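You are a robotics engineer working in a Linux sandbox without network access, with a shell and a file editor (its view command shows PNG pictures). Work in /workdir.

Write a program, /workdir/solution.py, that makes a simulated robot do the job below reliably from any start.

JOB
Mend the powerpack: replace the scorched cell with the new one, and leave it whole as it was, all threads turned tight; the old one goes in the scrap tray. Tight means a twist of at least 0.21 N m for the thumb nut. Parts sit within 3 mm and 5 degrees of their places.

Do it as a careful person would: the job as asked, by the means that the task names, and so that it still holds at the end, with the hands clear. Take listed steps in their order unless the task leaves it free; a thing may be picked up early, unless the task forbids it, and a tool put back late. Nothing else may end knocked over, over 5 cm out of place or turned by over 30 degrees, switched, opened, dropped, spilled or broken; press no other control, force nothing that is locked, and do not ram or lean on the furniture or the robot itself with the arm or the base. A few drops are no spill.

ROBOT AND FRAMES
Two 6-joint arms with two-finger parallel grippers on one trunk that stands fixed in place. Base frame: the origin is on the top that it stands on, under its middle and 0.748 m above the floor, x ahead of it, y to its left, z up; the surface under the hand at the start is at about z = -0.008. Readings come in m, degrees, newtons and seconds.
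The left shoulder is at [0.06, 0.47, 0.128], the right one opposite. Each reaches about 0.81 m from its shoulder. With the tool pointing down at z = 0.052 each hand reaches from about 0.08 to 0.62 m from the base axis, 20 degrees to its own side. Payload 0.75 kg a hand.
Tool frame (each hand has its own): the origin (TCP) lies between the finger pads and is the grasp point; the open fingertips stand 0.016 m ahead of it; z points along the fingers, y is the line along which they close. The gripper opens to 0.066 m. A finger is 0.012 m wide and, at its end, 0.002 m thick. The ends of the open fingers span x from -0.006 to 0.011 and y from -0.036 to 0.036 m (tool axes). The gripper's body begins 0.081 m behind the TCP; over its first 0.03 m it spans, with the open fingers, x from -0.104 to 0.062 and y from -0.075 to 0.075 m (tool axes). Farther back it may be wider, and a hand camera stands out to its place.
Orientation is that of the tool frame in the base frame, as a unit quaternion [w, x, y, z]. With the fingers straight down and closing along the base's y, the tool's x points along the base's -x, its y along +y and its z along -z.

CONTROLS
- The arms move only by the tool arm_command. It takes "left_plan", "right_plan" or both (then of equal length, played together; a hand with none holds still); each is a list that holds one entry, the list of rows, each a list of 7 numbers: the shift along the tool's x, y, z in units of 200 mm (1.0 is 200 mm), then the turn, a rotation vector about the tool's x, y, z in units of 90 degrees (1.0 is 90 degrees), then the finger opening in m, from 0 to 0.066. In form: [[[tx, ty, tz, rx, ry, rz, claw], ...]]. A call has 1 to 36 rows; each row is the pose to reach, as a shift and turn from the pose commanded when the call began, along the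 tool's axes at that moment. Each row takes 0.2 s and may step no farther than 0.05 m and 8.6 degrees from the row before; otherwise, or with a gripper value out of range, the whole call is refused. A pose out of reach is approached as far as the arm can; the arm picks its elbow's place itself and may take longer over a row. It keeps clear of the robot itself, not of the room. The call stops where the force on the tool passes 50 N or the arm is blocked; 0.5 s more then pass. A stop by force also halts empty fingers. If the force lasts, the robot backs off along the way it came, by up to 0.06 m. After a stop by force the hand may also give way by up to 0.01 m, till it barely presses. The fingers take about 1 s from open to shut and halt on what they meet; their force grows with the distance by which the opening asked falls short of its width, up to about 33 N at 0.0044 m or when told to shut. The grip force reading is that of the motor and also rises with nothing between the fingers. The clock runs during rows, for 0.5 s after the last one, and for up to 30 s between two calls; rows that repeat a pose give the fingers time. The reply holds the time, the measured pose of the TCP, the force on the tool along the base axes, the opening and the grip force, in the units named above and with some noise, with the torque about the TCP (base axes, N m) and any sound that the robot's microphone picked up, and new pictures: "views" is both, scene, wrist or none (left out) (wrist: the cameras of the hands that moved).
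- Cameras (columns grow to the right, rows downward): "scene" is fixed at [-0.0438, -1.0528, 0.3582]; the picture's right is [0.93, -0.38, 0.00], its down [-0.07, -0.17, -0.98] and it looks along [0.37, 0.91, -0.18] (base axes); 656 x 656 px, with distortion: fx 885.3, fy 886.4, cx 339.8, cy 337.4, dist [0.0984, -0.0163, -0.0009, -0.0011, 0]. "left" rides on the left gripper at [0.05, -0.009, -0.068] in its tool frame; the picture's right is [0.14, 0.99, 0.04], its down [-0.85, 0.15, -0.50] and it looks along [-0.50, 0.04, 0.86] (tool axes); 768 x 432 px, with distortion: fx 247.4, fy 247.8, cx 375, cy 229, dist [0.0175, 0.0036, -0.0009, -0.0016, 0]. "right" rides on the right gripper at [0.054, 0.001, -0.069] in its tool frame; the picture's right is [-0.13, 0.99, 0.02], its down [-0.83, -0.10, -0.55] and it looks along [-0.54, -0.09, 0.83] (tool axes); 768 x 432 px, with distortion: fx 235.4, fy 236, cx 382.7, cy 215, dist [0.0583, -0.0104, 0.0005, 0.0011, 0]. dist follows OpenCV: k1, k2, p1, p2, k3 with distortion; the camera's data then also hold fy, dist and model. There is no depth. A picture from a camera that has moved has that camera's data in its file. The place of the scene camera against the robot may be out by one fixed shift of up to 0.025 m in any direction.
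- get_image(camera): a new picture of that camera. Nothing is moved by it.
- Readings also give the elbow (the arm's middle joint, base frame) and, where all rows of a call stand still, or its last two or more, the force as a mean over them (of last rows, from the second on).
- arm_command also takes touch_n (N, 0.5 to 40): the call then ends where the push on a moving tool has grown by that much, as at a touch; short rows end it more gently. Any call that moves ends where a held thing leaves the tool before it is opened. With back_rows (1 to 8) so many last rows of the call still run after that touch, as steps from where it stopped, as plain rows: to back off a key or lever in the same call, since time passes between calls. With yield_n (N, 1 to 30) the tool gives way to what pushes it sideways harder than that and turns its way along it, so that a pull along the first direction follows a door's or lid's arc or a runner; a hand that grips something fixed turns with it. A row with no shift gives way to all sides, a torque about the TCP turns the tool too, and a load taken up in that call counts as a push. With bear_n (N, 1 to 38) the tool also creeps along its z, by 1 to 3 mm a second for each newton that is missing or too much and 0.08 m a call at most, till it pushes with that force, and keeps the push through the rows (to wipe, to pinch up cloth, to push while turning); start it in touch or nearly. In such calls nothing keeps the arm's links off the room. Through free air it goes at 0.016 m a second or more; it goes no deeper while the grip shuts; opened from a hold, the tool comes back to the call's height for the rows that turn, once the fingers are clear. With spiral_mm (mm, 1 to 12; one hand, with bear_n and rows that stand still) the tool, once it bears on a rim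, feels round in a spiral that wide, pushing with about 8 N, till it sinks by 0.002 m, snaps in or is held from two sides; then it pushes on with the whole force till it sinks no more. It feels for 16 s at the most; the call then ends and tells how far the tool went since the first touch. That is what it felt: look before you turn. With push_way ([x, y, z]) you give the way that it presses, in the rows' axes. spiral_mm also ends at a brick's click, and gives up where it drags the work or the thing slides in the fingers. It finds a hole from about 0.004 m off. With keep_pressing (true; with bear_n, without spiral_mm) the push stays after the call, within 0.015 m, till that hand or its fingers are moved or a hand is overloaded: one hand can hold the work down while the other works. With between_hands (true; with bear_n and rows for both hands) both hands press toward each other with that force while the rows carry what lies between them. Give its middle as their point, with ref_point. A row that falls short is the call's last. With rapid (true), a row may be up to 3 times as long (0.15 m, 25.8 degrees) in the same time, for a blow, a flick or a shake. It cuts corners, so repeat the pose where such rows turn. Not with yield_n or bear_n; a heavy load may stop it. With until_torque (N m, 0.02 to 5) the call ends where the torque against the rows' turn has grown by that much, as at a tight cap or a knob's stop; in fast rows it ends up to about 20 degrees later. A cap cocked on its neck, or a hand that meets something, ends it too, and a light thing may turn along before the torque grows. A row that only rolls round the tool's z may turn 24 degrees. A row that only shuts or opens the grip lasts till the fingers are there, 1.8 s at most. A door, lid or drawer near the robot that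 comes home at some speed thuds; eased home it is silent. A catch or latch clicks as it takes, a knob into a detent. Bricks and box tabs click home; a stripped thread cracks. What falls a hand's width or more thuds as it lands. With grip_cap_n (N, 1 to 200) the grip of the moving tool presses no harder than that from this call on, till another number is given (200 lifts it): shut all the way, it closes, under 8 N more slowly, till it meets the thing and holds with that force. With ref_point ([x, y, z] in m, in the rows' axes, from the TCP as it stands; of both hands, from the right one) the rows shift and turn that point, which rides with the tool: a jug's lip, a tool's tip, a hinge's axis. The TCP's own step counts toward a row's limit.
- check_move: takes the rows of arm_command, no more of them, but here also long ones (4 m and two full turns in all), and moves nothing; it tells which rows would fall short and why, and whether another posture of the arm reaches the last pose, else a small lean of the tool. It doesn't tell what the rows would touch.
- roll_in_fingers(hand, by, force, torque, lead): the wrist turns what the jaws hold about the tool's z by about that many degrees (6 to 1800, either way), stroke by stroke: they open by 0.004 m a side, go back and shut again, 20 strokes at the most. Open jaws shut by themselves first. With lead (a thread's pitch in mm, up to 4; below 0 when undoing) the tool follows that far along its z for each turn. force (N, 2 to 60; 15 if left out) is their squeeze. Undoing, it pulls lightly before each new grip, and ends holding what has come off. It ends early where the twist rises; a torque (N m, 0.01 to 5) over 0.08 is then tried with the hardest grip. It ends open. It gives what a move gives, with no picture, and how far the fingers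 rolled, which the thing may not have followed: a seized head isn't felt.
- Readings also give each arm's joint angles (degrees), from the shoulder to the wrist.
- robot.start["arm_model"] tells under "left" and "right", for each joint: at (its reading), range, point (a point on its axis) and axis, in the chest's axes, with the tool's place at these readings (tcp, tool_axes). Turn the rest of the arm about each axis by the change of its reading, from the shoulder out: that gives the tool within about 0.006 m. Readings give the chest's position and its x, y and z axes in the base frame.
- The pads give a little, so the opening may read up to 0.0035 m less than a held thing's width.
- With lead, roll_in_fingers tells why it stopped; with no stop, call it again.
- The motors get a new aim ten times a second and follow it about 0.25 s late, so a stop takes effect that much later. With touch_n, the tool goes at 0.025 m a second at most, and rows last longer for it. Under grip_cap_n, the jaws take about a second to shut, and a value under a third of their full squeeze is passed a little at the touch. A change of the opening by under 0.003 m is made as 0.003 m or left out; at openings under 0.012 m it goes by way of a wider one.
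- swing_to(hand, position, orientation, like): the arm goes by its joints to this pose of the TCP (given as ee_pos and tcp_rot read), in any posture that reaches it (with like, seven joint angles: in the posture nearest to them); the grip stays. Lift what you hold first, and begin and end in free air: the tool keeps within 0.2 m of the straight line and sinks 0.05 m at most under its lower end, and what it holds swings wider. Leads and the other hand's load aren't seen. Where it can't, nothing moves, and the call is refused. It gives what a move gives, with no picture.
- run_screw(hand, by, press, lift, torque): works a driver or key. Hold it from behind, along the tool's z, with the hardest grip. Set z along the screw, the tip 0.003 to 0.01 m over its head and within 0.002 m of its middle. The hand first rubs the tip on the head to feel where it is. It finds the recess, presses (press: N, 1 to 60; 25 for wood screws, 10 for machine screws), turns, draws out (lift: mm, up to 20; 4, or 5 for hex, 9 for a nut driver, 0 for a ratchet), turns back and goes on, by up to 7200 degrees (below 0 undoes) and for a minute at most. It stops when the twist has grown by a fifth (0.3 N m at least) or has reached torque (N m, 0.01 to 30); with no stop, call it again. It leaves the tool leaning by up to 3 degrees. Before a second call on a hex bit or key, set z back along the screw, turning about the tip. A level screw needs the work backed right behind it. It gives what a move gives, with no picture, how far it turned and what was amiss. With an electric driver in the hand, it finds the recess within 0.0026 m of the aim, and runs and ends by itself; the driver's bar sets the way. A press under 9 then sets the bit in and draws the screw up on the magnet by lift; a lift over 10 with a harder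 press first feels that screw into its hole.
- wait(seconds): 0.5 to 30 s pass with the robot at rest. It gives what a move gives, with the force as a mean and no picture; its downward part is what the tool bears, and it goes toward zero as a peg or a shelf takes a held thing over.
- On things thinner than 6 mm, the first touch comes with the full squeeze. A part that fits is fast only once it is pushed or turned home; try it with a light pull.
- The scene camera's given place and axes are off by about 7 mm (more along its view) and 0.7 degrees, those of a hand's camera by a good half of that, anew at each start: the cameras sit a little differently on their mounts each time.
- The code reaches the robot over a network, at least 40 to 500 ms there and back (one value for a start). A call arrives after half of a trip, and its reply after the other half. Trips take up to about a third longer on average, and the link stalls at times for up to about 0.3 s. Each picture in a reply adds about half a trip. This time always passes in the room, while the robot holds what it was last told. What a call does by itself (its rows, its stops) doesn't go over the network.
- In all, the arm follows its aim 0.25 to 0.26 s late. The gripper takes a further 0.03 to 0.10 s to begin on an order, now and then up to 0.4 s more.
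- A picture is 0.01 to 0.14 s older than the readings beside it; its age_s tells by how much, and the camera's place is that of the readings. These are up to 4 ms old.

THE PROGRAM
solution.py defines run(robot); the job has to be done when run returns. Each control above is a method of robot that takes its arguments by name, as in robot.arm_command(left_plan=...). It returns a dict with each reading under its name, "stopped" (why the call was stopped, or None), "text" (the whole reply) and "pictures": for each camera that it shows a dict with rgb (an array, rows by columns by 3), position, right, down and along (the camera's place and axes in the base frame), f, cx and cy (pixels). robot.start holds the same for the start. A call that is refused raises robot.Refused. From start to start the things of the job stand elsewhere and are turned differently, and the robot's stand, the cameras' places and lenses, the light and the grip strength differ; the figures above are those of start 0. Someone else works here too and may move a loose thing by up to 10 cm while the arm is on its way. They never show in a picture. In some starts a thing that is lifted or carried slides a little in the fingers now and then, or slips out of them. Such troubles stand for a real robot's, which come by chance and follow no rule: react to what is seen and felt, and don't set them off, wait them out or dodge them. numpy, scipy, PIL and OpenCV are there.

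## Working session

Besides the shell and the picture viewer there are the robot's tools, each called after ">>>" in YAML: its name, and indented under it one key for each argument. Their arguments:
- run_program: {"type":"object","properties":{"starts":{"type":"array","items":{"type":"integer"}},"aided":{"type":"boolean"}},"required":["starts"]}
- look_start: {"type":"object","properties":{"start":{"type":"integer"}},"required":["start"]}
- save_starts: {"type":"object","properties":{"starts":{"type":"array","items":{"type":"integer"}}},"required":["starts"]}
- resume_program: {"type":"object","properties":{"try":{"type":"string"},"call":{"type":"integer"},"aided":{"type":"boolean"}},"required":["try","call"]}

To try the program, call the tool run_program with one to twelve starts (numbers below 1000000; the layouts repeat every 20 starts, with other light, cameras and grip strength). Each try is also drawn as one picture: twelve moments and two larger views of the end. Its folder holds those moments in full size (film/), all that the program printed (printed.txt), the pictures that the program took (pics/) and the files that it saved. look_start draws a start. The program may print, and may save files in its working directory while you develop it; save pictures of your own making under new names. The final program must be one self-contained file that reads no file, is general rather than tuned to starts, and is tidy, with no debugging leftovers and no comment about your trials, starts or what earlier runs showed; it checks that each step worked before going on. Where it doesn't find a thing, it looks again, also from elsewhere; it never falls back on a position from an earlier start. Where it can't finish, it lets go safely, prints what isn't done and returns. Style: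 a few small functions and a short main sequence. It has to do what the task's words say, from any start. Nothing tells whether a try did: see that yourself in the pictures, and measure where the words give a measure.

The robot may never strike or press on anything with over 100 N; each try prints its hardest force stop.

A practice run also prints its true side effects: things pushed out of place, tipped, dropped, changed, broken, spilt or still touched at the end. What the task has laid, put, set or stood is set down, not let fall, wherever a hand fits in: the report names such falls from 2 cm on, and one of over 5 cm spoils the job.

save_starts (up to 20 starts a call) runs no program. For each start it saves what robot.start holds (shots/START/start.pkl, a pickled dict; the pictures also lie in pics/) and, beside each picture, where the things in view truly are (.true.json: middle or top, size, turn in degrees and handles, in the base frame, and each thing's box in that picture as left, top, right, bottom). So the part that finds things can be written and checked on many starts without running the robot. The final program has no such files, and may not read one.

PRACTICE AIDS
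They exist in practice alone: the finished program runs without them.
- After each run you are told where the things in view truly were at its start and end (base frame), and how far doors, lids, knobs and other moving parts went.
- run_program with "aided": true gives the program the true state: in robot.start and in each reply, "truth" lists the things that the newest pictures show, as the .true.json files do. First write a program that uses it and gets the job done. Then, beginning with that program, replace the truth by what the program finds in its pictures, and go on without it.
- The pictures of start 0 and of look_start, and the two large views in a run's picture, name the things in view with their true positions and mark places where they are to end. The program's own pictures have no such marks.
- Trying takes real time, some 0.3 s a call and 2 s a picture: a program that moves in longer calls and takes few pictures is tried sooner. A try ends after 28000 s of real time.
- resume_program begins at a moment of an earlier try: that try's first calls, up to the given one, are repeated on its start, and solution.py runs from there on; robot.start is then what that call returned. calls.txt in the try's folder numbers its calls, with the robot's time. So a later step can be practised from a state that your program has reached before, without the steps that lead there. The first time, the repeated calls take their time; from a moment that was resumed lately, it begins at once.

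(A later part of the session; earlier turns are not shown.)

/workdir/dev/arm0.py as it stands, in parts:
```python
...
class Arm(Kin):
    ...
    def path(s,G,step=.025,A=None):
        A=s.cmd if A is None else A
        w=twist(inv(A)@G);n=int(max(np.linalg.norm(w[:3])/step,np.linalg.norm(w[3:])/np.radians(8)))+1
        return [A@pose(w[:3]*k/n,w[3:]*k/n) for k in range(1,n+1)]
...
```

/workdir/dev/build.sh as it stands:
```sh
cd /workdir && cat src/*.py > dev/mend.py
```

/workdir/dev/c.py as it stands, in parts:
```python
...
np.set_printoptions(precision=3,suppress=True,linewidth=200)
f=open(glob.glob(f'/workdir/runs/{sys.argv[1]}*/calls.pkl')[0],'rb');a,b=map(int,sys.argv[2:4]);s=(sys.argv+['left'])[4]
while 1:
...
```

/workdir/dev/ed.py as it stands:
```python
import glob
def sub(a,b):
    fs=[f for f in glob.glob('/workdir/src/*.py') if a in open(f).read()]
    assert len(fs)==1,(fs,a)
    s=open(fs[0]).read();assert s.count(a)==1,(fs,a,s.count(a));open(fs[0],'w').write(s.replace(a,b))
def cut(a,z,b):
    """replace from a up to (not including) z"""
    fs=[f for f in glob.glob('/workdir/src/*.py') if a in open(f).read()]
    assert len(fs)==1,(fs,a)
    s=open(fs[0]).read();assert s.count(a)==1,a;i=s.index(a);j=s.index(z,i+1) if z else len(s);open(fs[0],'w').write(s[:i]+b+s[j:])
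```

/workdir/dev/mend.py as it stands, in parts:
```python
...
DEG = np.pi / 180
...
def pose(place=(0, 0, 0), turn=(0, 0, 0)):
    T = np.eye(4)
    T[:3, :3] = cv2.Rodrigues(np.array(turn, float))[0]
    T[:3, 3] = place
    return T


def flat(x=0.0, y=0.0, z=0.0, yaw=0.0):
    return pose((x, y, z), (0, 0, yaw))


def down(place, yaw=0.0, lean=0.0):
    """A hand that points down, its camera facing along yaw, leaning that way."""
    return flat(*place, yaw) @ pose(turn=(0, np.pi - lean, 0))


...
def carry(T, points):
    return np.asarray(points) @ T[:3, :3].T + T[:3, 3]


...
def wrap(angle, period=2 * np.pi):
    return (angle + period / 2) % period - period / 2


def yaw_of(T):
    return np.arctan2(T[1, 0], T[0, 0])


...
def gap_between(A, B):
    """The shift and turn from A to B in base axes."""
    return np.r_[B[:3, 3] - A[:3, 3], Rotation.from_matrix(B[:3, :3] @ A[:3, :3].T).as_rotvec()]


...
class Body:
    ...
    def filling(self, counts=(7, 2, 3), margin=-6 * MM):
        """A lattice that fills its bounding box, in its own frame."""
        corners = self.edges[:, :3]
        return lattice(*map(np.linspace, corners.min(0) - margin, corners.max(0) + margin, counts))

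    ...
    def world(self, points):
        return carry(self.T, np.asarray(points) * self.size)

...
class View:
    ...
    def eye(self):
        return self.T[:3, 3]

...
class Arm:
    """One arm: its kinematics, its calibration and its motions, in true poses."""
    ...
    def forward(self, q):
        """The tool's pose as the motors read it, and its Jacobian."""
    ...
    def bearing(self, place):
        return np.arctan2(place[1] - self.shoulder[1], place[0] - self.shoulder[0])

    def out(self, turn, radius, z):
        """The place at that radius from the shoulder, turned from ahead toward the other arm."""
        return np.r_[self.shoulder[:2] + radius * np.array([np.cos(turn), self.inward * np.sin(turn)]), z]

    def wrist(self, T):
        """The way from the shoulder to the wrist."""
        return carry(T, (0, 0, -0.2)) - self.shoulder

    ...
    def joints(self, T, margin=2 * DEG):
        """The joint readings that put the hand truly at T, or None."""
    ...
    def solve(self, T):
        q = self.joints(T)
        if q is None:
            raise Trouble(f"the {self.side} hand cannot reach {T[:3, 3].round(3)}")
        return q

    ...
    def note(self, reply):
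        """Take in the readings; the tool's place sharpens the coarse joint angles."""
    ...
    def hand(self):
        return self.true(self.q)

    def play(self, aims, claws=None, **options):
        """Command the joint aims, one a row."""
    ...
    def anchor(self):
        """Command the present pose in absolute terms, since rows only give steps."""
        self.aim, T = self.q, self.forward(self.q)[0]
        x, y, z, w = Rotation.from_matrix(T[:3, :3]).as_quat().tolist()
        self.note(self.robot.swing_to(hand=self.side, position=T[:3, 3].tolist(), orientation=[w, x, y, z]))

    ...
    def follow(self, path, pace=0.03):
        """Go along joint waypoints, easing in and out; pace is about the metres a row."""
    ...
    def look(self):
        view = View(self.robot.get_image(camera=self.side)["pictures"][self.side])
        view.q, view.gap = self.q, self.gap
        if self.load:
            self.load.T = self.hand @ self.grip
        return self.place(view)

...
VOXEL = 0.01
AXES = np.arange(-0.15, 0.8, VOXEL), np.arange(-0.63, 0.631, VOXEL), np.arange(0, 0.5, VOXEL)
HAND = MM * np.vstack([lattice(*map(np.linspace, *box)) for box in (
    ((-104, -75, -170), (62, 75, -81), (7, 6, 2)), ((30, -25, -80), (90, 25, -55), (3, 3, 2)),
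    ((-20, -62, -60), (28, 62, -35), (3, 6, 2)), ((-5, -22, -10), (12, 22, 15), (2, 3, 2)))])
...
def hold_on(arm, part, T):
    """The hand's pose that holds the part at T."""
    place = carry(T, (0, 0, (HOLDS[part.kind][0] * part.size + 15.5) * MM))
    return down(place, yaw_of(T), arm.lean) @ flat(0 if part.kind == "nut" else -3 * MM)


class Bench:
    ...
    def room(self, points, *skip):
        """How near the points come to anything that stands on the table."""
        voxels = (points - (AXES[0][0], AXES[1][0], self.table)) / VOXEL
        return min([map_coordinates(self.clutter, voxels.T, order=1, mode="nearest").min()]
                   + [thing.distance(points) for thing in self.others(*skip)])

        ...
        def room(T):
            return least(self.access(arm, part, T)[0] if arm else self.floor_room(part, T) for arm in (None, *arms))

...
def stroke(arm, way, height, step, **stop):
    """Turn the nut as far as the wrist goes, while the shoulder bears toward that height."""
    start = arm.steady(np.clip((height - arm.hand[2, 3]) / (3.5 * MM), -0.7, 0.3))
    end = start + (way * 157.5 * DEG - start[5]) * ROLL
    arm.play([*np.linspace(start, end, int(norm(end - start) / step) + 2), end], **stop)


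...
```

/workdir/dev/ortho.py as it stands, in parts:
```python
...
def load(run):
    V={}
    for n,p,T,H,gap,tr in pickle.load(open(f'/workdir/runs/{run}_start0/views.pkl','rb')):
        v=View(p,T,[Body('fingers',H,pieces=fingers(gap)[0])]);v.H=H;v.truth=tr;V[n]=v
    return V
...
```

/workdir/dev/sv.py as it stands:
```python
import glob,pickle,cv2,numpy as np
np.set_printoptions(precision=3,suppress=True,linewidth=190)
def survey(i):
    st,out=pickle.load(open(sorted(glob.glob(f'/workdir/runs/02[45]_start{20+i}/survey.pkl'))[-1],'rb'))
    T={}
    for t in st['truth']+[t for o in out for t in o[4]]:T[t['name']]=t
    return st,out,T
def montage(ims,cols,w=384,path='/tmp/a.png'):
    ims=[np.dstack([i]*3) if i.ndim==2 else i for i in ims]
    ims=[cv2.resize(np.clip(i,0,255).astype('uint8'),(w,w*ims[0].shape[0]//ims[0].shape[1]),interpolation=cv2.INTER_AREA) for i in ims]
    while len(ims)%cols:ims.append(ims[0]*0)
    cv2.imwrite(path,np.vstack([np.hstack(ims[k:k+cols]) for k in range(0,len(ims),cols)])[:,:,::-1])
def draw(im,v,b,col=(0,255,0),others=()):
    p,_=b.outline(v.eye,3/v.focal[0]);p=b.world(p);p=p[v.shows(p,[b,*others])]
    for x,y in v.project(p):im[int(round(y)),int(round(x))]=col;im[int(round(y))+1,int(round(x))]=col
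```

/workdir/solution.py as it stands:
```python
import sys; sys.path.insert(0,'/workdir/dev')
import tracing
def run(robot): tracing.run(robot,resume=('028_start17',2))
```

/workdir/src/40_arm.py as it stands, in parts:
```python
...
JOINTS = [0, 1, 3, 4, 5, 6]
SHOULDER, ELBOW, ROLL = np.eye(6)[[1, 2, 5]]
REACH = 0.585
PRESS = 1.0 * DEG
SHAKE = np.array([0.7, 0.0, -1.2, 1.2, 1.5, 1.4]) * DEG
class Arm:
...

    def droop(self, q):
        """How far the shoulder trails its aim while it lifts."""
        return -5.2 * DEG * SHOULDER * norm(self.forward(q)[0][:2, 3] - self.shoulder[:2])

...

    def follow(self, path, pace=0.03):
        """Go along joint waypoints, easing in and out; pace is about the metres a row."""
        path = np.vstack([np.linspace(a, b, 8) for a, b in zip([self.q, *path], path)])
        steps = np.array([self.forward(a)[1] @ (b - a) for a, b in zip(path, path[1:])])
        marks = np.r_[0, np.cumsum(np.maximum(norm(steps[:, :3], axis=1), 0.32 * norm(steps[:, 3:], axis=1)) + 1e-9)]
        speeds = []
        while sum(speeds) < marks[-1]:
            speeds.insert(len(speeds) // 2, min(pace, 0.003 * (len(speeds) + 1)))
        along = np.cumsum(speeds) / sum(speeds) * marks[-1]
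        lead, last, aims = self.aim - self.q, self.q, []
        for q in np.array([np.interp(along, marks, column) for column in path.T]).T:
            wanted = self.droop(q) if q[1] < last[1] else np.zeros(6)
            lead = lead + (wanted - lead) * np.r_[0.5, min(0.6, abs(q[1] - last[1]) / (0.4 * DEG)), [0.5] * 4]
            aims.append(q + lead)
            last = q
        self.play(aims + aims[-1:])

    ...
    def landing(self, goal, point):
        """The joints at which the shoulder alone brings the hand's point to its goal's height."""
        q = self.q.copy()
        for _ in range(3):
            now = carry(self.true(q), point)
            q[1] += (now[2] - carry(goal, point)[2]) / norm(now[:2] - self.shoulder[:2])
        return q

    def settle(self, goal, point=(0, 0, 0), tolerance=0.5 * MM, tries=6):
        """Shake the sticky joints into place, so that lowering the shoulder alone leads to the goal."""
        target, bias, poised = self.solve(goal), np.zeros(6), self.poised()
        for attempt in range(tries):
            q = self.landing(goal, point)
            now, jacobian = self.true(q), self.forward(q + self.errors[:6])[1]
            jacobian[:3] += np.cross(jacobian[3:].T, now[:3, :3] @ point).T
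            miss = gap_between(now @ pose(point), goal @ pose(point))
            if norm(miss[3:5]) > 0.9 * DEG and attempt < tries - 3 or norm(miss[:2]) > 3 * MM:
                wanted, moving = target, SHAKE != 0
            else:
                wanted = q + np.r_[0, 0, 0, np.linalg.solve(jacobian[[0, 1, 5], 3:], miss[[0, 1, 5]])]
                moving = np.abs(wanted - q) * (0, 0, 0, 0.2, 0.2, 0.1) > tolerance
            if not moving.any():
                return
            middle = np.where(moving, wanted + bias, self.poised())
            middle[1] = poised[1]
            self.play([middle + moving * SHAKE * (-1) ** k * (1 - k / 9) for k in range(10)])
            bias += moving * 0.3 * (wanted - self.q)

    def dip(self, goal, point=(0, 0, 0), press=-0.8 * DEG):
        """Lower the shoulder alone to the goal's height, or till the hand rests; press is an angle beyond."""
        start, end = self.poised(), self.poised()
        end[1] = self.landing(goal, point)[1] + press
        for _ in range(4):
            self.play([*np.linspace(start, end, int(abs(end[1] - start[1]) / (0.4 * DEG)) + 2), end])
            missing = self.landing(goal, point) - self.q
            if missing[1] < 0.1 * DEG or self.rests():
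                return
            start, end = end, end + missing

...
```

```bash
cd /workdir/dev; sh build.sh; cat > /tmp/d1.py <<'E'
import sys;sys.path.insert(0,'/workdir/dev')
from sv import *
from mend import *
n,p,B=pickle.load(open('/workdir/runs/030_start17/state10.pkl','rb'))
H=(B.clutter<0).sum(2)
im=cv2.applyColorMap(np.clip(H*8,0,255).astype('uint8'),cv2.COLORMAP_JET)[:,:,::-1]
im=cv2.resize(im,None,fx=6,fy=6,interpolation=cv2.INTER_NEAREST).copy()
def px(p):return int((p[1]-AXES[1][0])/VOXEL*6+3),int((p[0]-AXES[0][0])/VOXEL*6+3)
for t in B.things:
    c=t.world(t.filling((2,2,1),0))[[0,1,3,2]];cv2.polylines(im,[np.array([px(x) for x in c])],True,(255,255,255),1)
montage([im[::-1,::-1]],1,760)
a=B.right
for turn in range(0,360,40):
    T=B.new.T@flat(yaw=turn*DEG);h=hold_on(a,B.new,T);w=a.wrist(h)
    print(turn,round(np.degrees(wrap(yaw_of(T)-a.bearing(T[:3,3])))),norm(w[:2]).round(3),B.room(carry(h,HAND),B.new).round(3),None if a.joints(h) is None else a.joints(h)/DEG)
print(B.new.T[:3,3])
E
python /tmp/d1.py
```

```text
0 -47 0.13 -0.005 [113.434 -34.114 159.188 -28.495  50.154  91.157]
40 -7 0.092 -0.005 [ 91.52  -46.081 164.345  -4.614  36.33   15.152]
80 33 0.113 -0.005 [ 63.014 -38.276 161.23   31.569  46.182 -76.031]
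120 73 0.168 -0.005 [  59.194  -23.602  152.652   30.842   58.84  -118.047]
160 113 0.218 -0.005 [  66.957  -13.243  143.932   21.317   67.487 -143.875]
200 153 0.248 -0.005 [  78.621   -7.82   138.383    9.932   72.6   -165.978]
240 -167 0.253 -0.005 [ 91.378  -7.175 137.677  -1.921  73.246 172.468]
280 -127 0.231 -0.005 [103.531 -11.295 142.016 -13.513  69.261 150.648]
320 -87 0.186 -0.005 [112.791 -20.292 150.124 -23.807  61.501 126.451]
[ 0.066 -0.298 -0.007]
```

View /tmp/a.png

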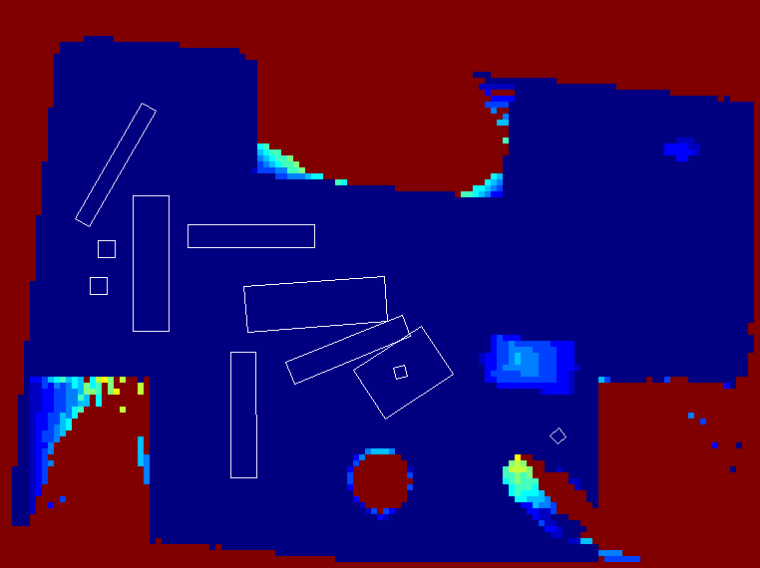

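View /workdir/runs/030_start17/film.png

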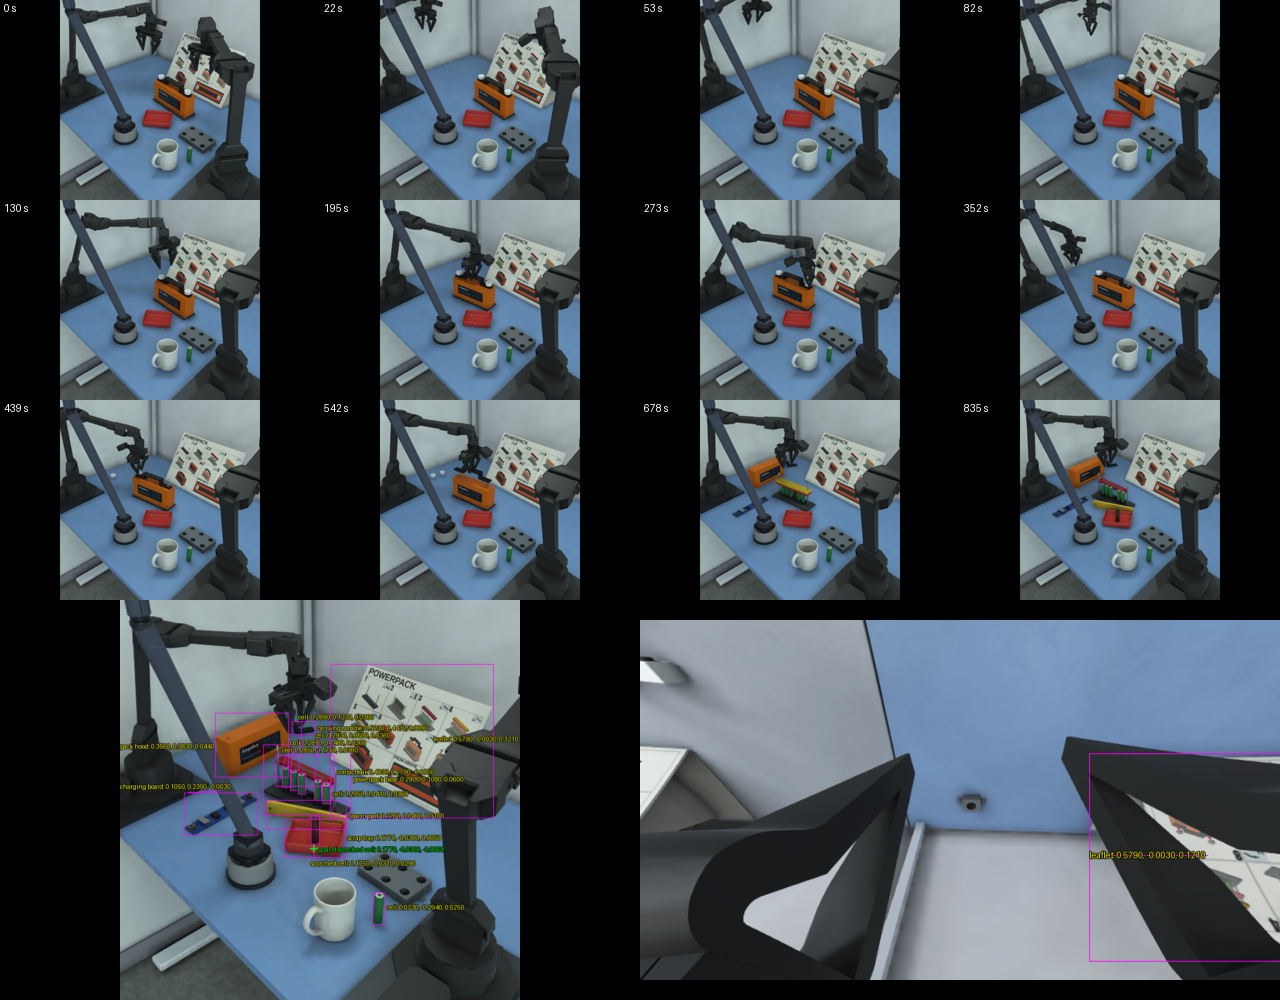

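```bash
cd /workdir/dev; cat > aims.py <<'E'
# reconstruct joint aims and readings of a run: aims.py RUN STEP a b
import sys
from sv import *
from mend import *
d=glob.glob(f'/workdir/runs/{sys.argv[1]}*')[0];n0,_,B=pickle.load(open(f'{d}/state{sys.argv[2]}.pkl','rb'));a,b=map(int,sys.argv[3:5])
A=B.left;f=open(d+'/calls.pkl','rb');np.set_printoptions(precision=2)
def ik(T,q):
    q=q.copy()
    for _ in range(20):
        now,J=A.forward(q);s=np.linalg.solve(J.T@J+1e-8*np.eye(6),J.T@gap_between(now,T));q+=s
    return q
while 1:
    try:n,p,name,k,r=pickle.load(f)
    except EOFError:break
    if n<=n0 or name=='get_image':continue
    if n>b:break
    if name=='swing_to':A.aim=A.q
    elif 'left_plan' in k:
        O=A.forward(A.aim)[0]
        for row in k['left_plan'][0]:
            s=np.array(row[:6])*np.repeat([.2,np.pi/2],3);A.aim=ik(O@pose(s[:3],s[3:]),A.aim)
    A.note(r)
    if n>=a:print(n,len(k.get('left_plan',[[]])[0]),'aim',A.aim/DEG,'lag',(A.aim-A.q)/DEG,A.hand[:3,3]*1e3)
E
python aims.py 030 4 163 176; python aims.py 030 6 206 220;  python aims.py 030 7 229 241; cat /workdir/runs/030_start17/printed.txt | tail -20
```

```text
163 8 aim [ 58.27  10.12  85.77  -0.39  77.86 -26.71] lag [ 0.2  -0.14  0.1   0.07 -0.29  0.09] [286.81 106.49 182.87]
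165 3 aim [ 58.29  11.08  85.96  -0.37  77.7  -26.64] lag [ 0.17  0.09 -0.35  0.07 -0.03  0.12] [286.14 106.66 174.08]
166 10 aim [ 58.13   9.76  86.16  -0.12  77.27 -26.76] lag [-0.03 -1.19 -0.51  0.05  0.16 -0.03] [285.52 105.55 172.57]
167 10 aim [ 58.15   9.76  86.52  -0.17  76.82 -26.73] lag [ 0.08 -1.24 -0.16  0.13 -0.11  0.07] [286.69 105.56 172.25]
168 10 aim [ 58.08   9.76  86.53   0.    76.77 -26.81] lag [-0.02 -1.21 -0.4   0.07  0.05  0.05] [285.75 105.33 171.18]
169 10 aim [ 58.1    9.76  86.78  -0.07  76.45 -26.86] lag [ 0.03 -1.2  -0.4  -0.08  0.09  0.03] [285.81 105.13 169.99]
170 10 aim [ 58.07   9.76  87.03   0.01  76.14 -26.89] lag [ 0.01 -1.2  -0.55  0.04  0.23 -0.  ] [285.9  105.35 167.86]
171 10 aim [ 58.06   9.76  87.43  -0.03  75.65 -26.88] lag [-0.01 -1.2  -0.37 -0.04 -0.06  0.  ] [285.62 105.44 166.77]
172 12 aim [ 58.07  13.55  87.64   0.01  75.7  -26.89] lag [-0.03 -0.08 -0.66  0.11  0.2   0.02] [285.59 105.8  144.12]
173 3 aim [ 58.07  13.92  87.64   0.01  75.7  -26.89] lag [-0.02  0.1  -0.63  0.11  0.39  0.02] [286.08 105.11 142.8 ]
174 3 aim [ 58.07  14.11  87.64   0.01  75.7  -26.89] lag [-0.02 -0.02 -0.67  0.1   0.2   0.02] [285.62 105.74 140.23]
175 3 aim [ 58.09  12.9   88.17  -0.09  75.51 -26.91] lag [ 0.05 -1.24 -0.23  0.11  0.19 -0.03] [286.43 105.88 139.81]
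176 8 aim [ 58.04  10.65  82.04  -0.21  82.93 -26.85] lag [ 0.03 -2.19 -1.22  0.05  0.37  0.06] [284.86 109.18 175.86]
206 9 aim [ 58.19  11.91  89.97  -0.38  71.88 -26.89] lag [ 0.15  0.16 -0.33  0.05  0.03  0.17] [288.53 104.06 148.28]
208 3 aim [ 58.25  13.02  90.03  -0.37  71.73 -26.79] lag [ 0.17  0.01 -0.34  0.1   0.12  0.28] [288.72 103.22 138.54]
209 10 aim [ 58.09  11.76  90.22  -0.09  71.36 -27.07] lag [ 0.03 -1.25 -0.66  0.05  0.34 -0.07] [287.79 103.02 135.89]
210 10 aim [ 58.06  11.76  90.73  -0.14  70.75 -27.  ] lag [-0.02 -1.24 -0.67  0.13  0.38 -0.03] [287.93 103.41 133.41]
211 10 aim [ 58.22  11.76  90.11  -0.37  71.9  -26.83] lag [ 0.06 -1.28 -0.98  0.02  0.32  0.08] [286.29 105.63 134.45]
212 10 aim [ 58.23  11.76  89.81  -0.37  71.94 -26.81] lag [ 0.04 -1.27 -0.9   0.03  0.12 -0.05] [286.64 104.71 136.48]
213 10 aim [ 58.24  11.76  89.63  -0.36  71.91 -26.83] lag [-0.14 -1.26 -0.76  0.07  0.43 -0.23] [286.92 101.72 138.31]
214 10 aim [ 58.38  11.76  90.25  -0.72  71.58 -26.6 ] lag [ 0.01 -1.24 -0.47 -0.07  0.25  0.07] [287.1  103.   136.79]
215 14 aim [ 58.37  16.29  90.57  -0.65  71.33 -26.67] lag [-0.03 -0.09 -0.57  0.04  0.29 -0.03] [286.32 104.12 109.25]
216 4 aim [ 58.37  16.72  90.57  -0.65  71.33 -26.67] lag [-0.04 -0.   -0.55  0.06  0.35 -0.04] [286.41 103.95 106.79]
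217 3 aim [ 58.37  16.83  90.57  -0.65  71.33 -26.67] lag [-0.04  0.1  -0.55  0.06  0.35 -0.04] [286.41 103.95 106.79]
218 3 aim [ 58.37  16.93  90.57  -0.65  71.33 -26.67] lag [-0.02 -0.08 -0.6   0.06  0.31  0.01] [286.24 104.43 104.41]
219 3 aim [ 58.39  15.77  91.01  -0.71  71.02 -26.67] lag [ 0.09 -1.22 -0.36  0.16  0.21  0.02] [287.1  105.38 103.47]
220 10 aim [ 58.3   12.12  83.59  -0.85  81.22 -26.78] lag [-0.02 -2.3  -1.05 -0.19  0.03  0.23] [284.11 108.65 156.95]
229 9 aim [ 58.25  12.01  90.86  -0.38  70.87 -26.77] lag [ 0.   -0.28  0.14  0.15 -0.12 -0.2 ] [288.07 102.41 142.26]
231 3 aim [ 58.35  13.37  90.55  -0.35  70.86 -26.7 ] lag [ 0.03 -0.14 -0.35  0.18  0.18 -0.12] [287.85 101.74 132.12]
232 10 aim [ 58.32  12.27  90.75  -0.31  70.36 -26.58] lag [ 0.   -1.24 -0.45 -0.07  0.08 -0.  ] [287.04 101.34 130.63]
233 10 aim [ 58.31  12.27  91.05  -0.25  69.96 -26.57] lag [-0.03 -1.21 -0.62  0.02  0.37 -0.02] [286.96 101.17 128.59]
234 10 aim [ 58.35  12.27  90.52  -0.4   71.02 -26.64] lag [-0.02 -1.21 -0.74  0.05  0.18  0.05] [286.1  103.35 130.49]
235 10 aim [ 58.34  12.27  90.3   -0.38  71.03 -26.63] lag [-0.03 -1.24 -0.56 -0.   -0.06  0.04] [286.47 102.34 132.31]
236 10 aim [ 58.37  12.27  90.71  -0.38  70.51 -26.66] lag [-0.02 -1.23 -0.48 -0.02  0.09 -0.01] [286.7  101.54 130.8 ]
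237 10 aim [ 58.39  12.27  91.03  -0.37  70.06 -26.65] lag [-0.01 -1.22 -0.59 -0.07  0.09  0.04] [286.14 101.84 128.68]
238 13 aim [ 58.4   16.39  91.47  -0.3   69.97 -26.7 ] lag [-0.04 -0.04 -0.62  0.11  0.29 -0.05] [285.15 103.52 104.2 ]
239 4 aim [ 58.4   16.84  91.47  -0.3   69.97 -26.7 ] lag [-0.06 -0.04 -0.56  0.1   0.26 -0.05] [285.04 103.45 101.08]
240 3 aim [ 58.46  15.65  91.87  -0.4   69.71 -26.65] lag [ 0.04 -1.21 -0.16  0.3   0.11 -0.03] [286.35 103.83 101.27]
241 11 aim [ 58.41  11.61  82.71  -0.69  81.91 -26.67] lag [ 0.05 -2.24 -1.1   0.1   0.24 -0.01] [284.99 107.37 165.5 ]
take off pad: stopped in row 8 (left hand): the held thing left the tool; the commanded pose is now the measured one
fit new cell: there is no room for the hand
fit new cell: there is no room for the hand
fit new cell: there is no room for the hand
fit new cell: there is no room for the hand
fit new cell: there is no room for the hand
Not done: fit new cell, put on bar, put on pad, put on board, put on hood, put on handle, put on nut, put on nut, put pack back, clear hands
```

```bash
cd /workdir; cat > dev/g1.py <<'E'
import sys; sys.path.insert(0,'/workdir/dev')
from mend import *
np.set_printoptions(precision=2,suppress=True,linewidth=200)
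def run(robot):
    a=Arm(robot,'left',0);a.anchor();f=open('g.txt','w')
    for r,z in((0.25,0.3),(0.42,0.3)):
        a.follow([a.solve(down(a.out(0,r,z)))])
        S=np.array([1,-1,1,1,-1,1]);out={1:[],-1:[]}
        for way in(1,1,-1,-1):
            p=list(np.linspace(a.aim,a.aim+way*S*4*DEG,9)[1:]);a.play(p+p[-1:]);out[way].append((a.aim-a.q)/DEG)
        hi=np.where(S>0,out[1],out[-1]);lo=np.where(S>0,out[-1],out[1])
        print(r,'sag',(hi+lo).mean(0)/2,'half',(hi-lo).mean(0)/2,'sh',hi[:,1],lo[:,1],'el',hi[:,2],lo[:,2],'wr',hi[:,4],lo[:,4],file=f,flush=True)
E
cp dev/g1.py solution.py
```

```text
(no output)
```

>>> run_program:
  starts: [0,17,11,3,22,25,34,38]
  aided: true

```text
start 0: the program ran to its end; ended at 26 s after 11 calls; force stops 0; side effects: none; picture: runs/031_start0/film.png
truly, at the start (base frame, m): powerpack base middle [0.36, 0.121, 0.056], turned -78.0 degrees; cell middle [0.404, -0.053, 0.024], turned 66.0 degrees; pack hood middle [0.36, 0.121, 0.051], turned -78.0 degrees; carrying handle middle [0.36, 0.121, 0.118], turned -78.0 degrees; thumb nut middle [0.341, 0.207, 0.117], turned -78.0 degrees; thumb nut middle [0.379, 0.035, 0.117], turned -78.0 degrees; pack scrap top [0.503, -0.176, -0.005], turned -84.0 degrees; mug middle [0.134, -0.137, 0.039], turned 141.0 degrees; scrap tray middle [0.503, -0.176, 0.006], turned -84.0 degrees; leaflet middle [0.62, 0.21, 0.118], turned -72.0 degrees
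truly, at the end (base frame, m): powerpack base middle [0.36, 0.121, 0.056], turned -78.0 degrees; cell middle [0.404, -0.053, 0.024], turned 66.0 degrees; pack hood middle [0.36, 0.121, 0.051], turned -78.0 degrees; carrying handle middle [0.36, 0.121, 0.118], turned -78.0 degrees; thumb nut middle [0.341, 0.207, 0.117], turned -78.0 degrees; thumb nut middle [0.379, 0.035, 0.117], turned -78.0 degrees; pack scrap top [0.503, -0.176, -0.005], turned -84.0 degrees; mug middle [0.134, -0.137, 0.039], turned 141.0 degrees; scrap tray middle [0.503, -0.176, 0.006], turned -84.0 degrees; leaflet middle [0.62, 0.21, 0.118], turned -72.0 degrees

start 17: the program ran to its end; ended at 29 s after 11 calls; force stops 0; side effects: none; picture: runs/031_start17/film.png
truly, at the start (base frame, m): powerpack base middle [0.316, -0.011, 0.06], turned -98.0 degrees; cell middle [0.073, -0.294, 0.025], turned 7.0 degrees; pack hood middle [0.316, -0.011, 0.054], turned -98.0 degrees; carrying handle middle [0.316, -0.011, 0.126], turned -98.0 degrees; thumb nut middle [0.328, 0.083, 0.127], turned 132.0 degrees; thumb nut middle [0.303, -0.104, 0.125], turned -98.0 degrees; pack scrap top [0.177, -0.03, -0.006], turned 123.0 degrees; scrap tray middle [0.177, -0.03, 0.005], turned 123.0 degrees; leaflet middle [0.579, -0.003, 0.121], turned -96.0 degrees; mug middle [-0.016, -0.24, 0.038], turned 174.0 degrees
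truly, at the end (base frame, m): powerpack base middle [0.316, -0.011, 0.06], turned -98.0 degrees; cell middle [0.073, -0.294, 0.025], turned 7.0 degrees; pack hood middle [0.316, -0.011, 0.054], turned -98.0 degrees; carrying handle middle [0.316, -0.011, 0.126], turned -98.0 degrees; thumb nut middle [0.328, 0.083, 0.127], turned 132.0 degrees; thumb nut middle [0.303, -0.104, 0.125], turned -98.0 degrees; pack scrap top [0.177, -0.03, -0.006], turned 123.0 degrees; scrap tray middle [0.177, -0.03, 0.005], turned 123.0 degrees; leaflet middle [0.579, -0.003, 0.121], turned -96.0 degrees; mug middle [-0.016, -0.24, 0.038], turned 174.0 degrees

start 11: the program ran to its end; ended at 26 s after 11 calls; force stops 0; side effects: none; picture: runs/031_start11/film.png
truly, at the start (base frame, m): powerpack base middle [0.173, 0.128, 0.054], turned -126.0 degrees; cell middle [0.236, -0.13, 0.023], turned 9.0 degrees; pack hood middle [0.173, 0.128, 0.049], turned -126.0 degrees; carrying handle middle [0.173, 0.128, 0.112], turned -126.0 degrees; thumb nut middle [0.223, 0.195, 0.113], turned 4.0 degrees; thumb nut middle [0.124, 0.061, 0.111], turned -126.0 degrees; pack scrap top [0.299, -0.233, -0.004], turned -91.0 degrees; scrap tray middle [0.299, -0.233, 0.007], turned -91.0 degrees; leaflet middle [0.484, 0.096, 0.116], turned -101.0 degrees
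truly, at the end (base frame, m): powerpack base middle [0.173, 0.128, 0.054], turned -126.0 degrees; cell middle [0.236, -0.13, 0.023], turned 9.0 degrees; pack hood middle [0.173, 0.128, 0.049], turned -126.0 degrees; carrying handle middle [0.173, 0.128, 0.112], turned -126.0 degrees; thumb nut middle [0.223, 0.195, 0.113], turned 4.0 degrees; thumb nut middle [0.124, 0.061, 0.111], turned -126.0 degrees; pack scrap top [0.299, -0.233, -0.004], turned -91.0 degrees; scrap tray middle [0.299, -0.233, 0.007], turned -91.0 degrees; leaflet middle [0.484, 0.096, 0.116], turned -101.0 degrees

start 3: the program ran to its end; ended at 28 s after 11 calls; force stops 0; side effects: none; picture: runs/031_start3/film.png
truly, at the start (base frame, m): powerpack base middle [0.294, 0.137, 0.058], turned -103.0 degrees; cell middle [0.22, -0.336, 0.024], turned 164.0 degrees; pack hood middle [0.294, 0.137, 0.052], turned -103.0 degrees; carrying handle middle [0.294, 0.137, 0.121], turned -103.0 degrees; thumb nut middle [0.314, 0.227, 0.121], turned -103.0 degrees; thumb nut middle [0.273, 0.048, 0.121], turned -126.0 degrees; pack scrap top [0.322, -0.155, -0.006], turned 146.0 degrees; leaflet middle [0.521, 0.004, 0.123], turned -84.0 degrees
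truly, at the end (base frame, m): powerpack base middle [0.294, 0.137, 0.058], turned -103.0 degrees; cell middle [0.22, -0.336, 0.024], turned 164.0 degrees; pack hood middle [0.294, 0.137, 0.052], turned -103.0 degrees; carrying handle middle [0.294, 0.137, 0.121], turned -103.0 degrees; thumb nut middle [0.314, 0.227, 0.121], turned -103.0 degrees; thumb nut middle [0.273, 0.048, 0.121], turned -126.0 degrees; pack scrap top [0.322, -0.155, -0.006], turned 146.0 degrees

start 22: the program ran to its end; ended at 25 s after 11 calls; force stops 0; side effects: none; picture: runs/031_start22/film.png
truly, at the start (base frame, m): powerpack base middle [0.257, 0.17, 0.059], turned -61.0 degrees; cell middle [0.174, 0.049, 0.026], turned -28.0 degrees; pack hood middle [0.257, 0.17, 0.054], turned -61.0 degrees; carrying handle middle [0.257, 0.17, 0.121], turned -61.0 degrees; thumb nut middle [0.214, 0.249, 0.122], turned 93.0 degrees; thumb nut middle [0.301, 0.092, 0.121], turned -61.0 degrees; pack scrap top [0.386, -0.036, -0.003], turned -27.0 degrees
truly, at the end (base frame, m): powerpack base middle [0.257, 0.17, 0.059], turned -61.0 degrees; cell middle [0.174, 0.049, 0.026], turned -28.0 degrees; pack hood middle [0.257, 0.17, 0.054], turned -61.0 degrees; carrying handle middle [0.257, 0.17, 0.121], turned -61.0 degrees; thumb nut middle [0.214, 0.249, 0.122], turned 93.0 degrees; thumb nut middle [0.301, 0.092, 0.121], turned -61.0 degrees; pack scrap top [0.386, -0.036, -0.003], turned -27.0 degrees; leaflet middle [0.6, 0.124, 0.126], turned -83.0 degrees

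start 25: the program ran to its end; ended at 26 s after 11 calls; force stops 0; side effects: none; picture: runs/031_start25/film.png
truly, at the start (base frame, m): powerpack base middle [0.187, 0.163, 0.063], turned -20.0 degrees; pack hood middle [0.187, 0.163, 0.058], turned -20.0 degrees; carrying handle middle [0.187, 0.163, 0.127], turned -20.0 degrees; thumb nut middle [0.102, 0.195, 0.126], turned -20.0 degrees; thumb nut middle [0.273, 0.131, 0.128], turned -80.0 degrees; pack scrap top [0.33, -0.115, 0.0], turned 12.0 degrees
truly, at the end (base frame, m): powerpack base middle [0.187, 0.163, 0.063], turned -20.0 degrees; pack hood middle [0.187, 0.163, 0.058], turned -20.0 degrees; carrying handle middle [0.187, 0.163, 0.127], turned -20.0 degrees; thumb nut middle [0.102, 0.195, 0.126], turned -20.0 degrees; thumb nut middle [0.273, 0.131, 0.128], turned -80.0 degrees; pack scrap top [0.33, -0.115, 0.0], turned 12.0 degrees

start 34: the program ran to its end; ended at 28 s after 11 calls; force stops 0; side effects: none; picture: runs/031_start34/film.png
truly, at the start (base frame, m): powerpack base middle [0.397, 0.13, 0.06], turned -124.0 degrees; cell middle [0.109, 0.007, 0.028], turned -130.0 degrees; pack hood middle [0.397, 0.13, 0.055], turned -124.0 degrees; carrying handle middle [0.397, 0.13, 0.121], turned -124.0 degrees; thumb nut middle [0.446, 0.202, 0.121], turned 27.0 degrees; thumb nut middle [0.349, 0.057, 0.12], turned -124.0 degrees; pack scrap top [0.427, -0.186, 0.0], turned -88.0 degrees; scrap tray middle [0.427, -0.186, 0.01], turned -88.0 degrees; mug middle [0.041, -0.177, 0.044], turned -148.0 degrees; leaflet middle [0.616, -0.078, 0.125], turned -85.0 degrees
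truly, at the end (base frame, m): powerpack base middle [0.397, 0.13, 0.06], turned -124.0 degrees; cell middle [0.109, 0.007, 0.028], turned -130.0 degrees; pack hood middle [0.397, 0.13, 0.055], turned -124.0 degrees; carrying handle middle [0.397, 0.13, 0.121], turned -124.0 degrees; thumb nut middle [0.446, 0.202, 0.121], turned 27.0 degrees; thumb nut middle [0.349, 0.057, 0.12], turned -124.0 degrees; pack scrap top [0.427, -0.186, 0.0], turned -88.0 degrees; scrap tray middle [0.427, -0.186, 0.01], turned -88.0 degrees; mug middle [0.041, -0.177, 0.044], turned -148.0 degrees; leaflet middle [0.616, -0.078, 0.125], turned -85.0 degrees

start 38: the program ran to its end; ended at 28 s after 11 calls; force stops 0; side effects: none; picture: runs/031_start38/film.png
truly, at the start (base frame, m): powerpack base middle [0.243, 0.078, 0.062], turned -30.0 degrees; cell middle [0.146, -0.199, 0.03], turned 156.0 degrees; pack hood middle [0.243, 0.078, 0.057], turned -30.0 degrees; carrying handle middle [0.243, 0.078, 0.122], turned -30.0 degrees; thumb nut middle [0.168, 0.121, 0.122], turned -158.0 degrees; thumb nut middle [0.319, 0.035, 0.122], turned -30.0 degrees; pack scrap top [0.422, -0.133, 0.002], turned -58.0 degrees; scrap tray middle [0.422, -0.133, 0.012], turned -58.0 degrees; leaflet middle [0.591, 0.076, 0.134], turned -87.0 degrees; mug middle [0.024, -0.163, 0.046], turned -138.0 degrees
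truly, at the end (base frame, m): powerpack base middle [0.243, 0.078, 0.062], turned -30.0 degrees; cell middle [0.146, -0.199, 0.03], turned 156.0 degrees; pack hood middle [0.243, 0.078, 0.057], turned -30.0 degrees; carrying handle middle [0.243, 0.078, 0.122], turned -30.0 degrees; thumb nut middle [0.168, 0.121, 0.122], turned -158.0 degrees; thumb nut middle [0.319, 0.035, 0.122], turned -30.0 degrees; pack scrap top [0.422, -0.133, 0.002], turned -58.0 degrees; scrap tray middle [0.422, -0.133, 0.012], turned -58.0 degrees; mug middle [0.024, -0.163, 0.046], turned -138.0 degrees; leaflet middle [0.591, 0.076, 0.134], turned -87.0 degrees
```

```bash
cd /workdir; for d in runs/031*; do echo $d; cat $d/g.txt | sed -E 's/ +/ /g'; done
```

```text
runs/031_start0
0.25 sag [-0. -0.54 -0.32 0.08 -0.1 -0.06] half [0.17 0.68 0.43 0.15 0.16 0.17] sh [0.16 0.14] [-1.32 -1.12] el [0.15 0.06] [-0.62 -0.89] wr [-0.07 0.2 ] [-0.28 -0.24]
0.42 sag [-0.05 -1.06 -0.46 0.12 -0.04 -0.06] half [0.13 0.86 0.17 0.2 0.03 0.15] sh [-0.17 -0.23] [-1.88 -1.98] el [-0.34 -0.24] [-0.65 -0.6 ] wr [ 0.05 -0.08] [-0. -0.13]
runs/031_start11
0.25 sag [ 0.04 -0.4 -0.49 0.01 0.1 0.01] half [0.08 0.8 0.5 0.16 0.35 0.02] sh [0.39 0.41] [-1.41 -1. ] el [ 0.09 -0.07] [-0.91 -1.07] wr [0.37 0.53] [-0.41 -0.08]
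0.42 sag [-0.05 -1.27 -0.22 0.09 -0.12 -0.19] half [0.13 1.05 0.41 0.18 0.25 0.18] sh [-0.24 -0.19] [-2.39 -2.25] el [0.28 0.11] [-0.58 -0.68] wr [0.13 0.12] [-0.47 -0.28]
runs/031_start17
0.25 sag [-0.07 -0.58 -0.36 0.15 -0.07 -0.06] half [0.06 0.68 0.59 0.23 0.22 0.08] sh [0.19 0.02] [-1.53 -1.01] el [0.38 0.08] [-1.07 -0.83] wr [ 0.31 -0.01] [-0.49 -0.11]
0.42 sag [-0.03 -1.01 -0.57 0.08 0.2 0.07] half [0.11 0.97 0.51 0.21 0.31 0.06] sh [-0.16 0.07] [-2.07 -1.9 ] el [-0.09 -0.03] [-0.87 -1.29] wr [0.3 0.72] [-0.1 -0.11]
runs/031_start22
0.25 sag [-0. -0.54 -0.39 0.1 0.01 -0.02] half [0.15 0.75 0.64 0.17 0.39 0.13] sh [0.21 0.2 ] [-1.37 -1.21] el [0.24 0.25] [-1.09 -0.96] wr [0.44 0.35] [-0.27 -0.5 ]
0.42 sag [-0.05 -1.27 -0.16 0.13 -0.18 -0.02] half [0.16 1.14 0.64 0.22 0.44 0.12] sh [ 0.07 -0.33] [-2.34 -2.48] el [0.27 0.69] [-1.19 -0.4 ] wr [ 0.62 -0.09] [-0.43 -0.82]
runs/031_start25
0.25 sag [-0.11 -0.55 -0.37 0.03 0.01 -0.15] half [ 0.01 0.75 0.47 0.17 0.3 -0.03] sh [0.37 0.04] [-1.42 -1.17] el [0.15 0.06] [-1.02 -0.66] wr [0.39 0.23] [-0.31 -0.26]
0.42 sag [-0.03 -1.15 -0.48 0.04 0.16 -0.08] half [0.15 0.9 0.06 0.08 0.02 0.17] sh [-0.12 -0.38] [-2.03 -2.05] el [-0.55 -0.3 ] [-0.7 -0.38] wr [0.32 0.03] [0.23 0.05]
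runs/031_start3
0.25 sag [-0.08 -0.51 -0.45 0.07 -0.01 -0.1 ] half [0.27 0.66 0.35 0.09 0.17 0.25] sh [0.1 0.2] [-1.35 -1.01] el [ 0.04 -0.25] [-0.73 -0.86] wr [0.18 0.13] [-0.32 -0.04]
0.42 sag [-0.22 -1.12 -0.22 -0.02 -0.19 0.24] half [0.4 1.28 0.67 0.29 0.35 0.04] sh [-0.44 0.74] [-2.42 -2.39] el [0.44 0.46] [-0.5 -1.28] wr [0.08 0.24] [-0.52 -0.56]
runs/031_start34
0.25 sag [-0.08 -0.6 -0.33 0.04 -0.04 -0.03] half [0.11 0.55 0.43 0.21 0.28 0.06] sh [-0.01 -0.09] [-1.26 -1.06] el [0.14 0.05] [-0.86 -0.65] wr [0.3 0.18] [-0.41 -0.22]
0.42 sag [ 0.04 -1.15 -0.38 0.05 -0. 0.1 ] half [0.08 0.98 0.43 0.3 0.25 0.13] sh [-0.23 -0.1 ] [-2.17 -2.08] el [0.05 0.06] [-0.69 -0.94] wr [0.05 0.45] [-0.11 -0.4 ]
runs/031_start38
0.25 sag [-0.11 -0.47 -0.42 0.04 -0.04 -0.12] half [0.12 0.61 0.54 0.17 0.34 0.15] sh [0.14 0.14] [-1.04 -1.11] el [0.07 0.16] [-0.94 -0.97] wr [0.29 0.32] [-0.36 -0.41]
0.42 sag [-0.07 -1.09 -0.44 0.03 0.04 0.02] half [ 0.05 0.99 0.58 0.22 0.39 -0.03] sh [ 0.12 -0.31] [-2.08 -2.08] el [-0.05 0.32] [-1.32 -0.72] wr [0.72 0.14] [-0.15 -0.55]
```

```bash
cd /workdir/dev; python - <<'E'
from ed import *
cut('    def droop(self, q):','    def follow(self','''    def lead(self, q, ways=0.0):
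        """How far the aims lie off joints that move these ways, by their sag and their friction."""
        radius = norm(self.forward(q)[0][:2, 3] - self.shoulder[:2])
        return np.radians(np.array([0, 0.33 - 3.5 * radius, -0.5, 0.06, 0.1, 0])
                          + np.array([0.13, 0.3 + 1.65 * radius, 0.5, 0.15, 0.25, 0.1]) * ways)

    def poised(self):
        """The aim that leaves every joint in the middle of its friction."""
        return self.q + self.lead(self.q)

    def steady(self, bear=0.0):
        """The present aim, but for the shoulder: it bears down by a share of its friction."""
        return self.aim + SHOULDER * (self.q + self.lead(self.q, bear) - self.aim)

    def rests(self):
        """Whether something bears the hand up."""
        return self.aim[1] - self.steady(1)[1] > 0.5 * DEG

''')
cut('        lead, last, aims = self.aim - self.q','        self.play(aims + aims[-1:])','''        lead, last, aims = np.clip(self.aim - self.q, self.lead(self.q, -1), self.lead(self.q, 1)), self.q, []
        for q in np.array([np.interp(along, marks, column) for column in path.T]).T:
            lead = lead + (self.lead(q, np.sign(q - last)) - lead) * np.minimum(0.6, np.abs(q - last) / (0.4 * DEG))
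            aims.append(q + lead)
            last = q
''')
cut('        target, bias, poised = self.solve(goal)','        for attempt in range(tries):','''        target, lead, middle = self.solve(goal), self.lead(self.q), self.poised()
''')
cut('            middle = np.where(moving, wanted + bias','    def dip(','''            middle = np.where(moving, wanted + lead, middle)
            self.play([middle + moving * SHAKE * (-1) ** k * (1 - k / 9) for k in range(10)])
            lead += moving * 0.3 * (wanted - self.q)

''')
sub('''press=-0.8 * DEG):''','''press=-0.5 * DEG):''')
sub('''        start, end = self.poised(), self.poised()
        end[1] = self.landing(goal, point)[1] + press
''','''        start = self.steady()
        end = self.steady(1) + self.landing(goal, point) - self.q + press * SHOULDER
''')
sub("PRESS = 1.0 * DEG","PRESS = 1.15 * DEG")
sub("SHOULDER, ELBOW, ROLL = np.eye(6)[[1, 2, 5]]","SHOULDER, ROLL = np.eye(6)[[1, 5]]")
sub("start = arm.steady(np.clip((height - arm.hand[2, 3]) / (3.5 * MM), -0.7, 0.3))","start = arm.steady(np.clip((arm.hand[2, 3] - height) / (1.5 * MM), -0.7, 1.6))")
E
grep -n "droop\|ELBOW" ../src/*.py; python aims.py 030 2 83 114
```

```text
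83 30 aim [  62.54   26.91   56.82   -0.39   88.37 -142.25] lag [ 0.13 -2.44 -0.09 -0.02 -0.19 -0.12] [297.94  14.51 180.98]
85 7 aim [  62.5    30.63   55.93   -0.39   88.95 -132.85] lag [ 0.07 -0.14 -1.08 -0.03  0.33  0.32] [297.97  13.84 167.67]
86 10 aim [  62.44   29.29   56.86   -0.35   87.82 -133.17] lag [-0.01 -1.48 -0.56  0.01  0.14 -0.01] [298.79  12.12 165.57]
87 10 aim [  62.45   29.29   57.27   -0.36   87.43 -133.16] lag [ 0.01 -1.52 -0.43  0.08  0.13  0.  ] [299.33  11.91 163.79]
88 10 aim [  62.5    29.29   55.94   -0.39   89.02 -132.85] lag [-0.08 -1.5  -0.57 -0.03  0.2   0.04] [297.23  12.36 170.15]
89 10 aim [  62.58   29.29   56.35   -0.61   88.47 -132.89] lag [-0.02 -1.5  -0.28  0.03 -0.01  0.05] [298.33  12.04 169.62]
90 10 aim [  62.61   29.29   56.48   -0.64   88.3  -132.95] lag [-0.01 -1.49 -0.59  0.03  0.06 -0.07] [298.09  12.59 167.37]
91 10 aim [  62.61   29.29   56.92   -0.67   87.83 -132.88] lag [ 0.02 -1.49 -0.2  -0.01  0.03  0.08] [298.82  11.46 167.18]
92 12 aim [  62.59   32.95   56.97   -0.66   87.8  -132.95] lag [-0.01 -0.03 -0.82  0.03  0.36 -0.03] [298.82  11.5  143.72]
93 3 aim [  62.59   33.32   56.97   -0.66   87.8  -132.95] lag [ 0.   -0.23 -0.82  0.01  0.17 -0.02] [298.61  11.98 138.65]
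94 3 aim [  62.59   32.06   57.64   -0.67   87.64 -132.93] lag [-0.12 -1.5  -0.15 -0.2   0.25 -0.  ] [297.43  10.38 138.57]
95 15 aim [ 62.59  31.38  57.64  -0.67  87.64 157.5 ] lag [-0.15 -2.12 -0.12  0.09  0.11  0.36] [297.92  11.07 139.32]
96 19 aim [  62.59   32.01   57.64   -0.67   87.64 -157.5 ] lag [-0.14 -1.41 -0.58 -0.23  0.41 -0.2 ] [296.74  11.2  137.58]
97 16 aim [ 62.59  31.12  57.64  -0.67  87.64 157.5 ] lag [-0.34 -2.24 -0.46 -0.27 -0.2   0.49] [294.25  11.81 138.68]
98 19 aim [  62.59   31.88   57.64   -0.67   87.64 -157.5 ] lag [-0.36 -1.46 -0.48 -0.31  0.29 -0.42] [294.65  10.16 138.76]
99 16 aim [ 62.59  31.05  57.64  -0.67  87.64 157.5 ] lag [-0.43 -2.2  -0.47 -0.25  0.28  0.39] [294.26  10.   139.64]
100 19 aim [  62.59   31.77   57.64   -0.67   87.64 -157.5 ] lag [-0.36 -1.51 -0.36 -0.3   0.17 -0.18] [294.71  10.21 139.94]
101 16 aim [ 62.59  30.99  57.64  -0.67  87.64 157.5 ] lag [-0.41 -2.22 -0.38 -0.35  0.19  0.22] [294.13   9.91 140.55]
102 19 aim [  62.59   31.72   57.64   -0.67   87.64 -157.5 ] lag [-0.4  -1.48 -0.34 -0.32  0.04 -0.31] [294.12  10.34 140.76]
103 16 aim [ 62.59  30.91  57.64  -0.67  87.64 157.5 ] lag [-0.39 -2.11 -0.43 -0.3   0.39  0.33] [294.64   9.66 141.96]
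104 19 aim [  62.59   31.53   57.64   -0.67   87.64 -157.5 ] lag [-0.32 -1.51 -0.52 -0.37  0.44 -0.12] [294.91   9.99 141.24]
105 16 aim [ 62.59  30.75  57.64  -0.67  87.64 157.5 ] lag [-0.47 -2.21 -0.52 -0.1   0.4   0.05] [294.52   9.95 142.01]
106 19 aim [  62.59   31.47   57.64   -0.67   87.64 -157.5 ] lag [-0.29 -1.52 -0.51 -0.28  0.62 -0.1 ] [295.79   9.67 141.81]
107 16 aim [ 62.59  30.69  57.64  -0.67  87.64 157.5 ] lag [-0.38 -2.09 -0.1  -0.15 -0.06  0.11] [295.05  10.34 145.77]
108 19 aim [  62.59   31.3    57.64   -0.67   87.64 -157.5 ] lag [-0.24 -1.48 -0.37 -0.38  0.3  -0.03] [295.55  10.3  144.34]
109 16 aim [ 62.59  30.62  57.64  -0.67  87.64 157.5 ] lag [-0.42 -2.06 -0.5  -0.26  0.37  0.31] [294.35   9.98 144.53]
110 19 aim [  62.59   31.21   57.64   -0.67   87.64 -157.5 ] lag [-0.37 -1.47 -0.5  -0.2   0.21 -0.19] [294.72  10.77 144.7 ]
111 16 aim [ 62.59  30.79  57.64  -0.67  87.64 157.5 ] lag [-0.33 -1.85 -0.47 -0.39  0.15  0.41] [294.37  10.75 145.06]
112 19 aim [  62.59   31.16   57.64   -0.67   87.64 -157.5 ] lag [-0.33 -1.5  -0.38 -0.15  0.37 -0.27] [295.64  10.18 145.41]
113 16 aim [ 62.59  31.33  57.64  -0.67  87.64 157.5 ] lag [-0.42 -1.3  -0.27 -0.26  0.1   0.4 ] [294.33  10.13 146.33]
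114 5 aim [ 62.98  32.11  52.8   -0.43  92.42 157.13] lag [-0.03 -0.48 -1.15  0.12  0.4  -0.  ] [293.6   12.41 167.29]
```

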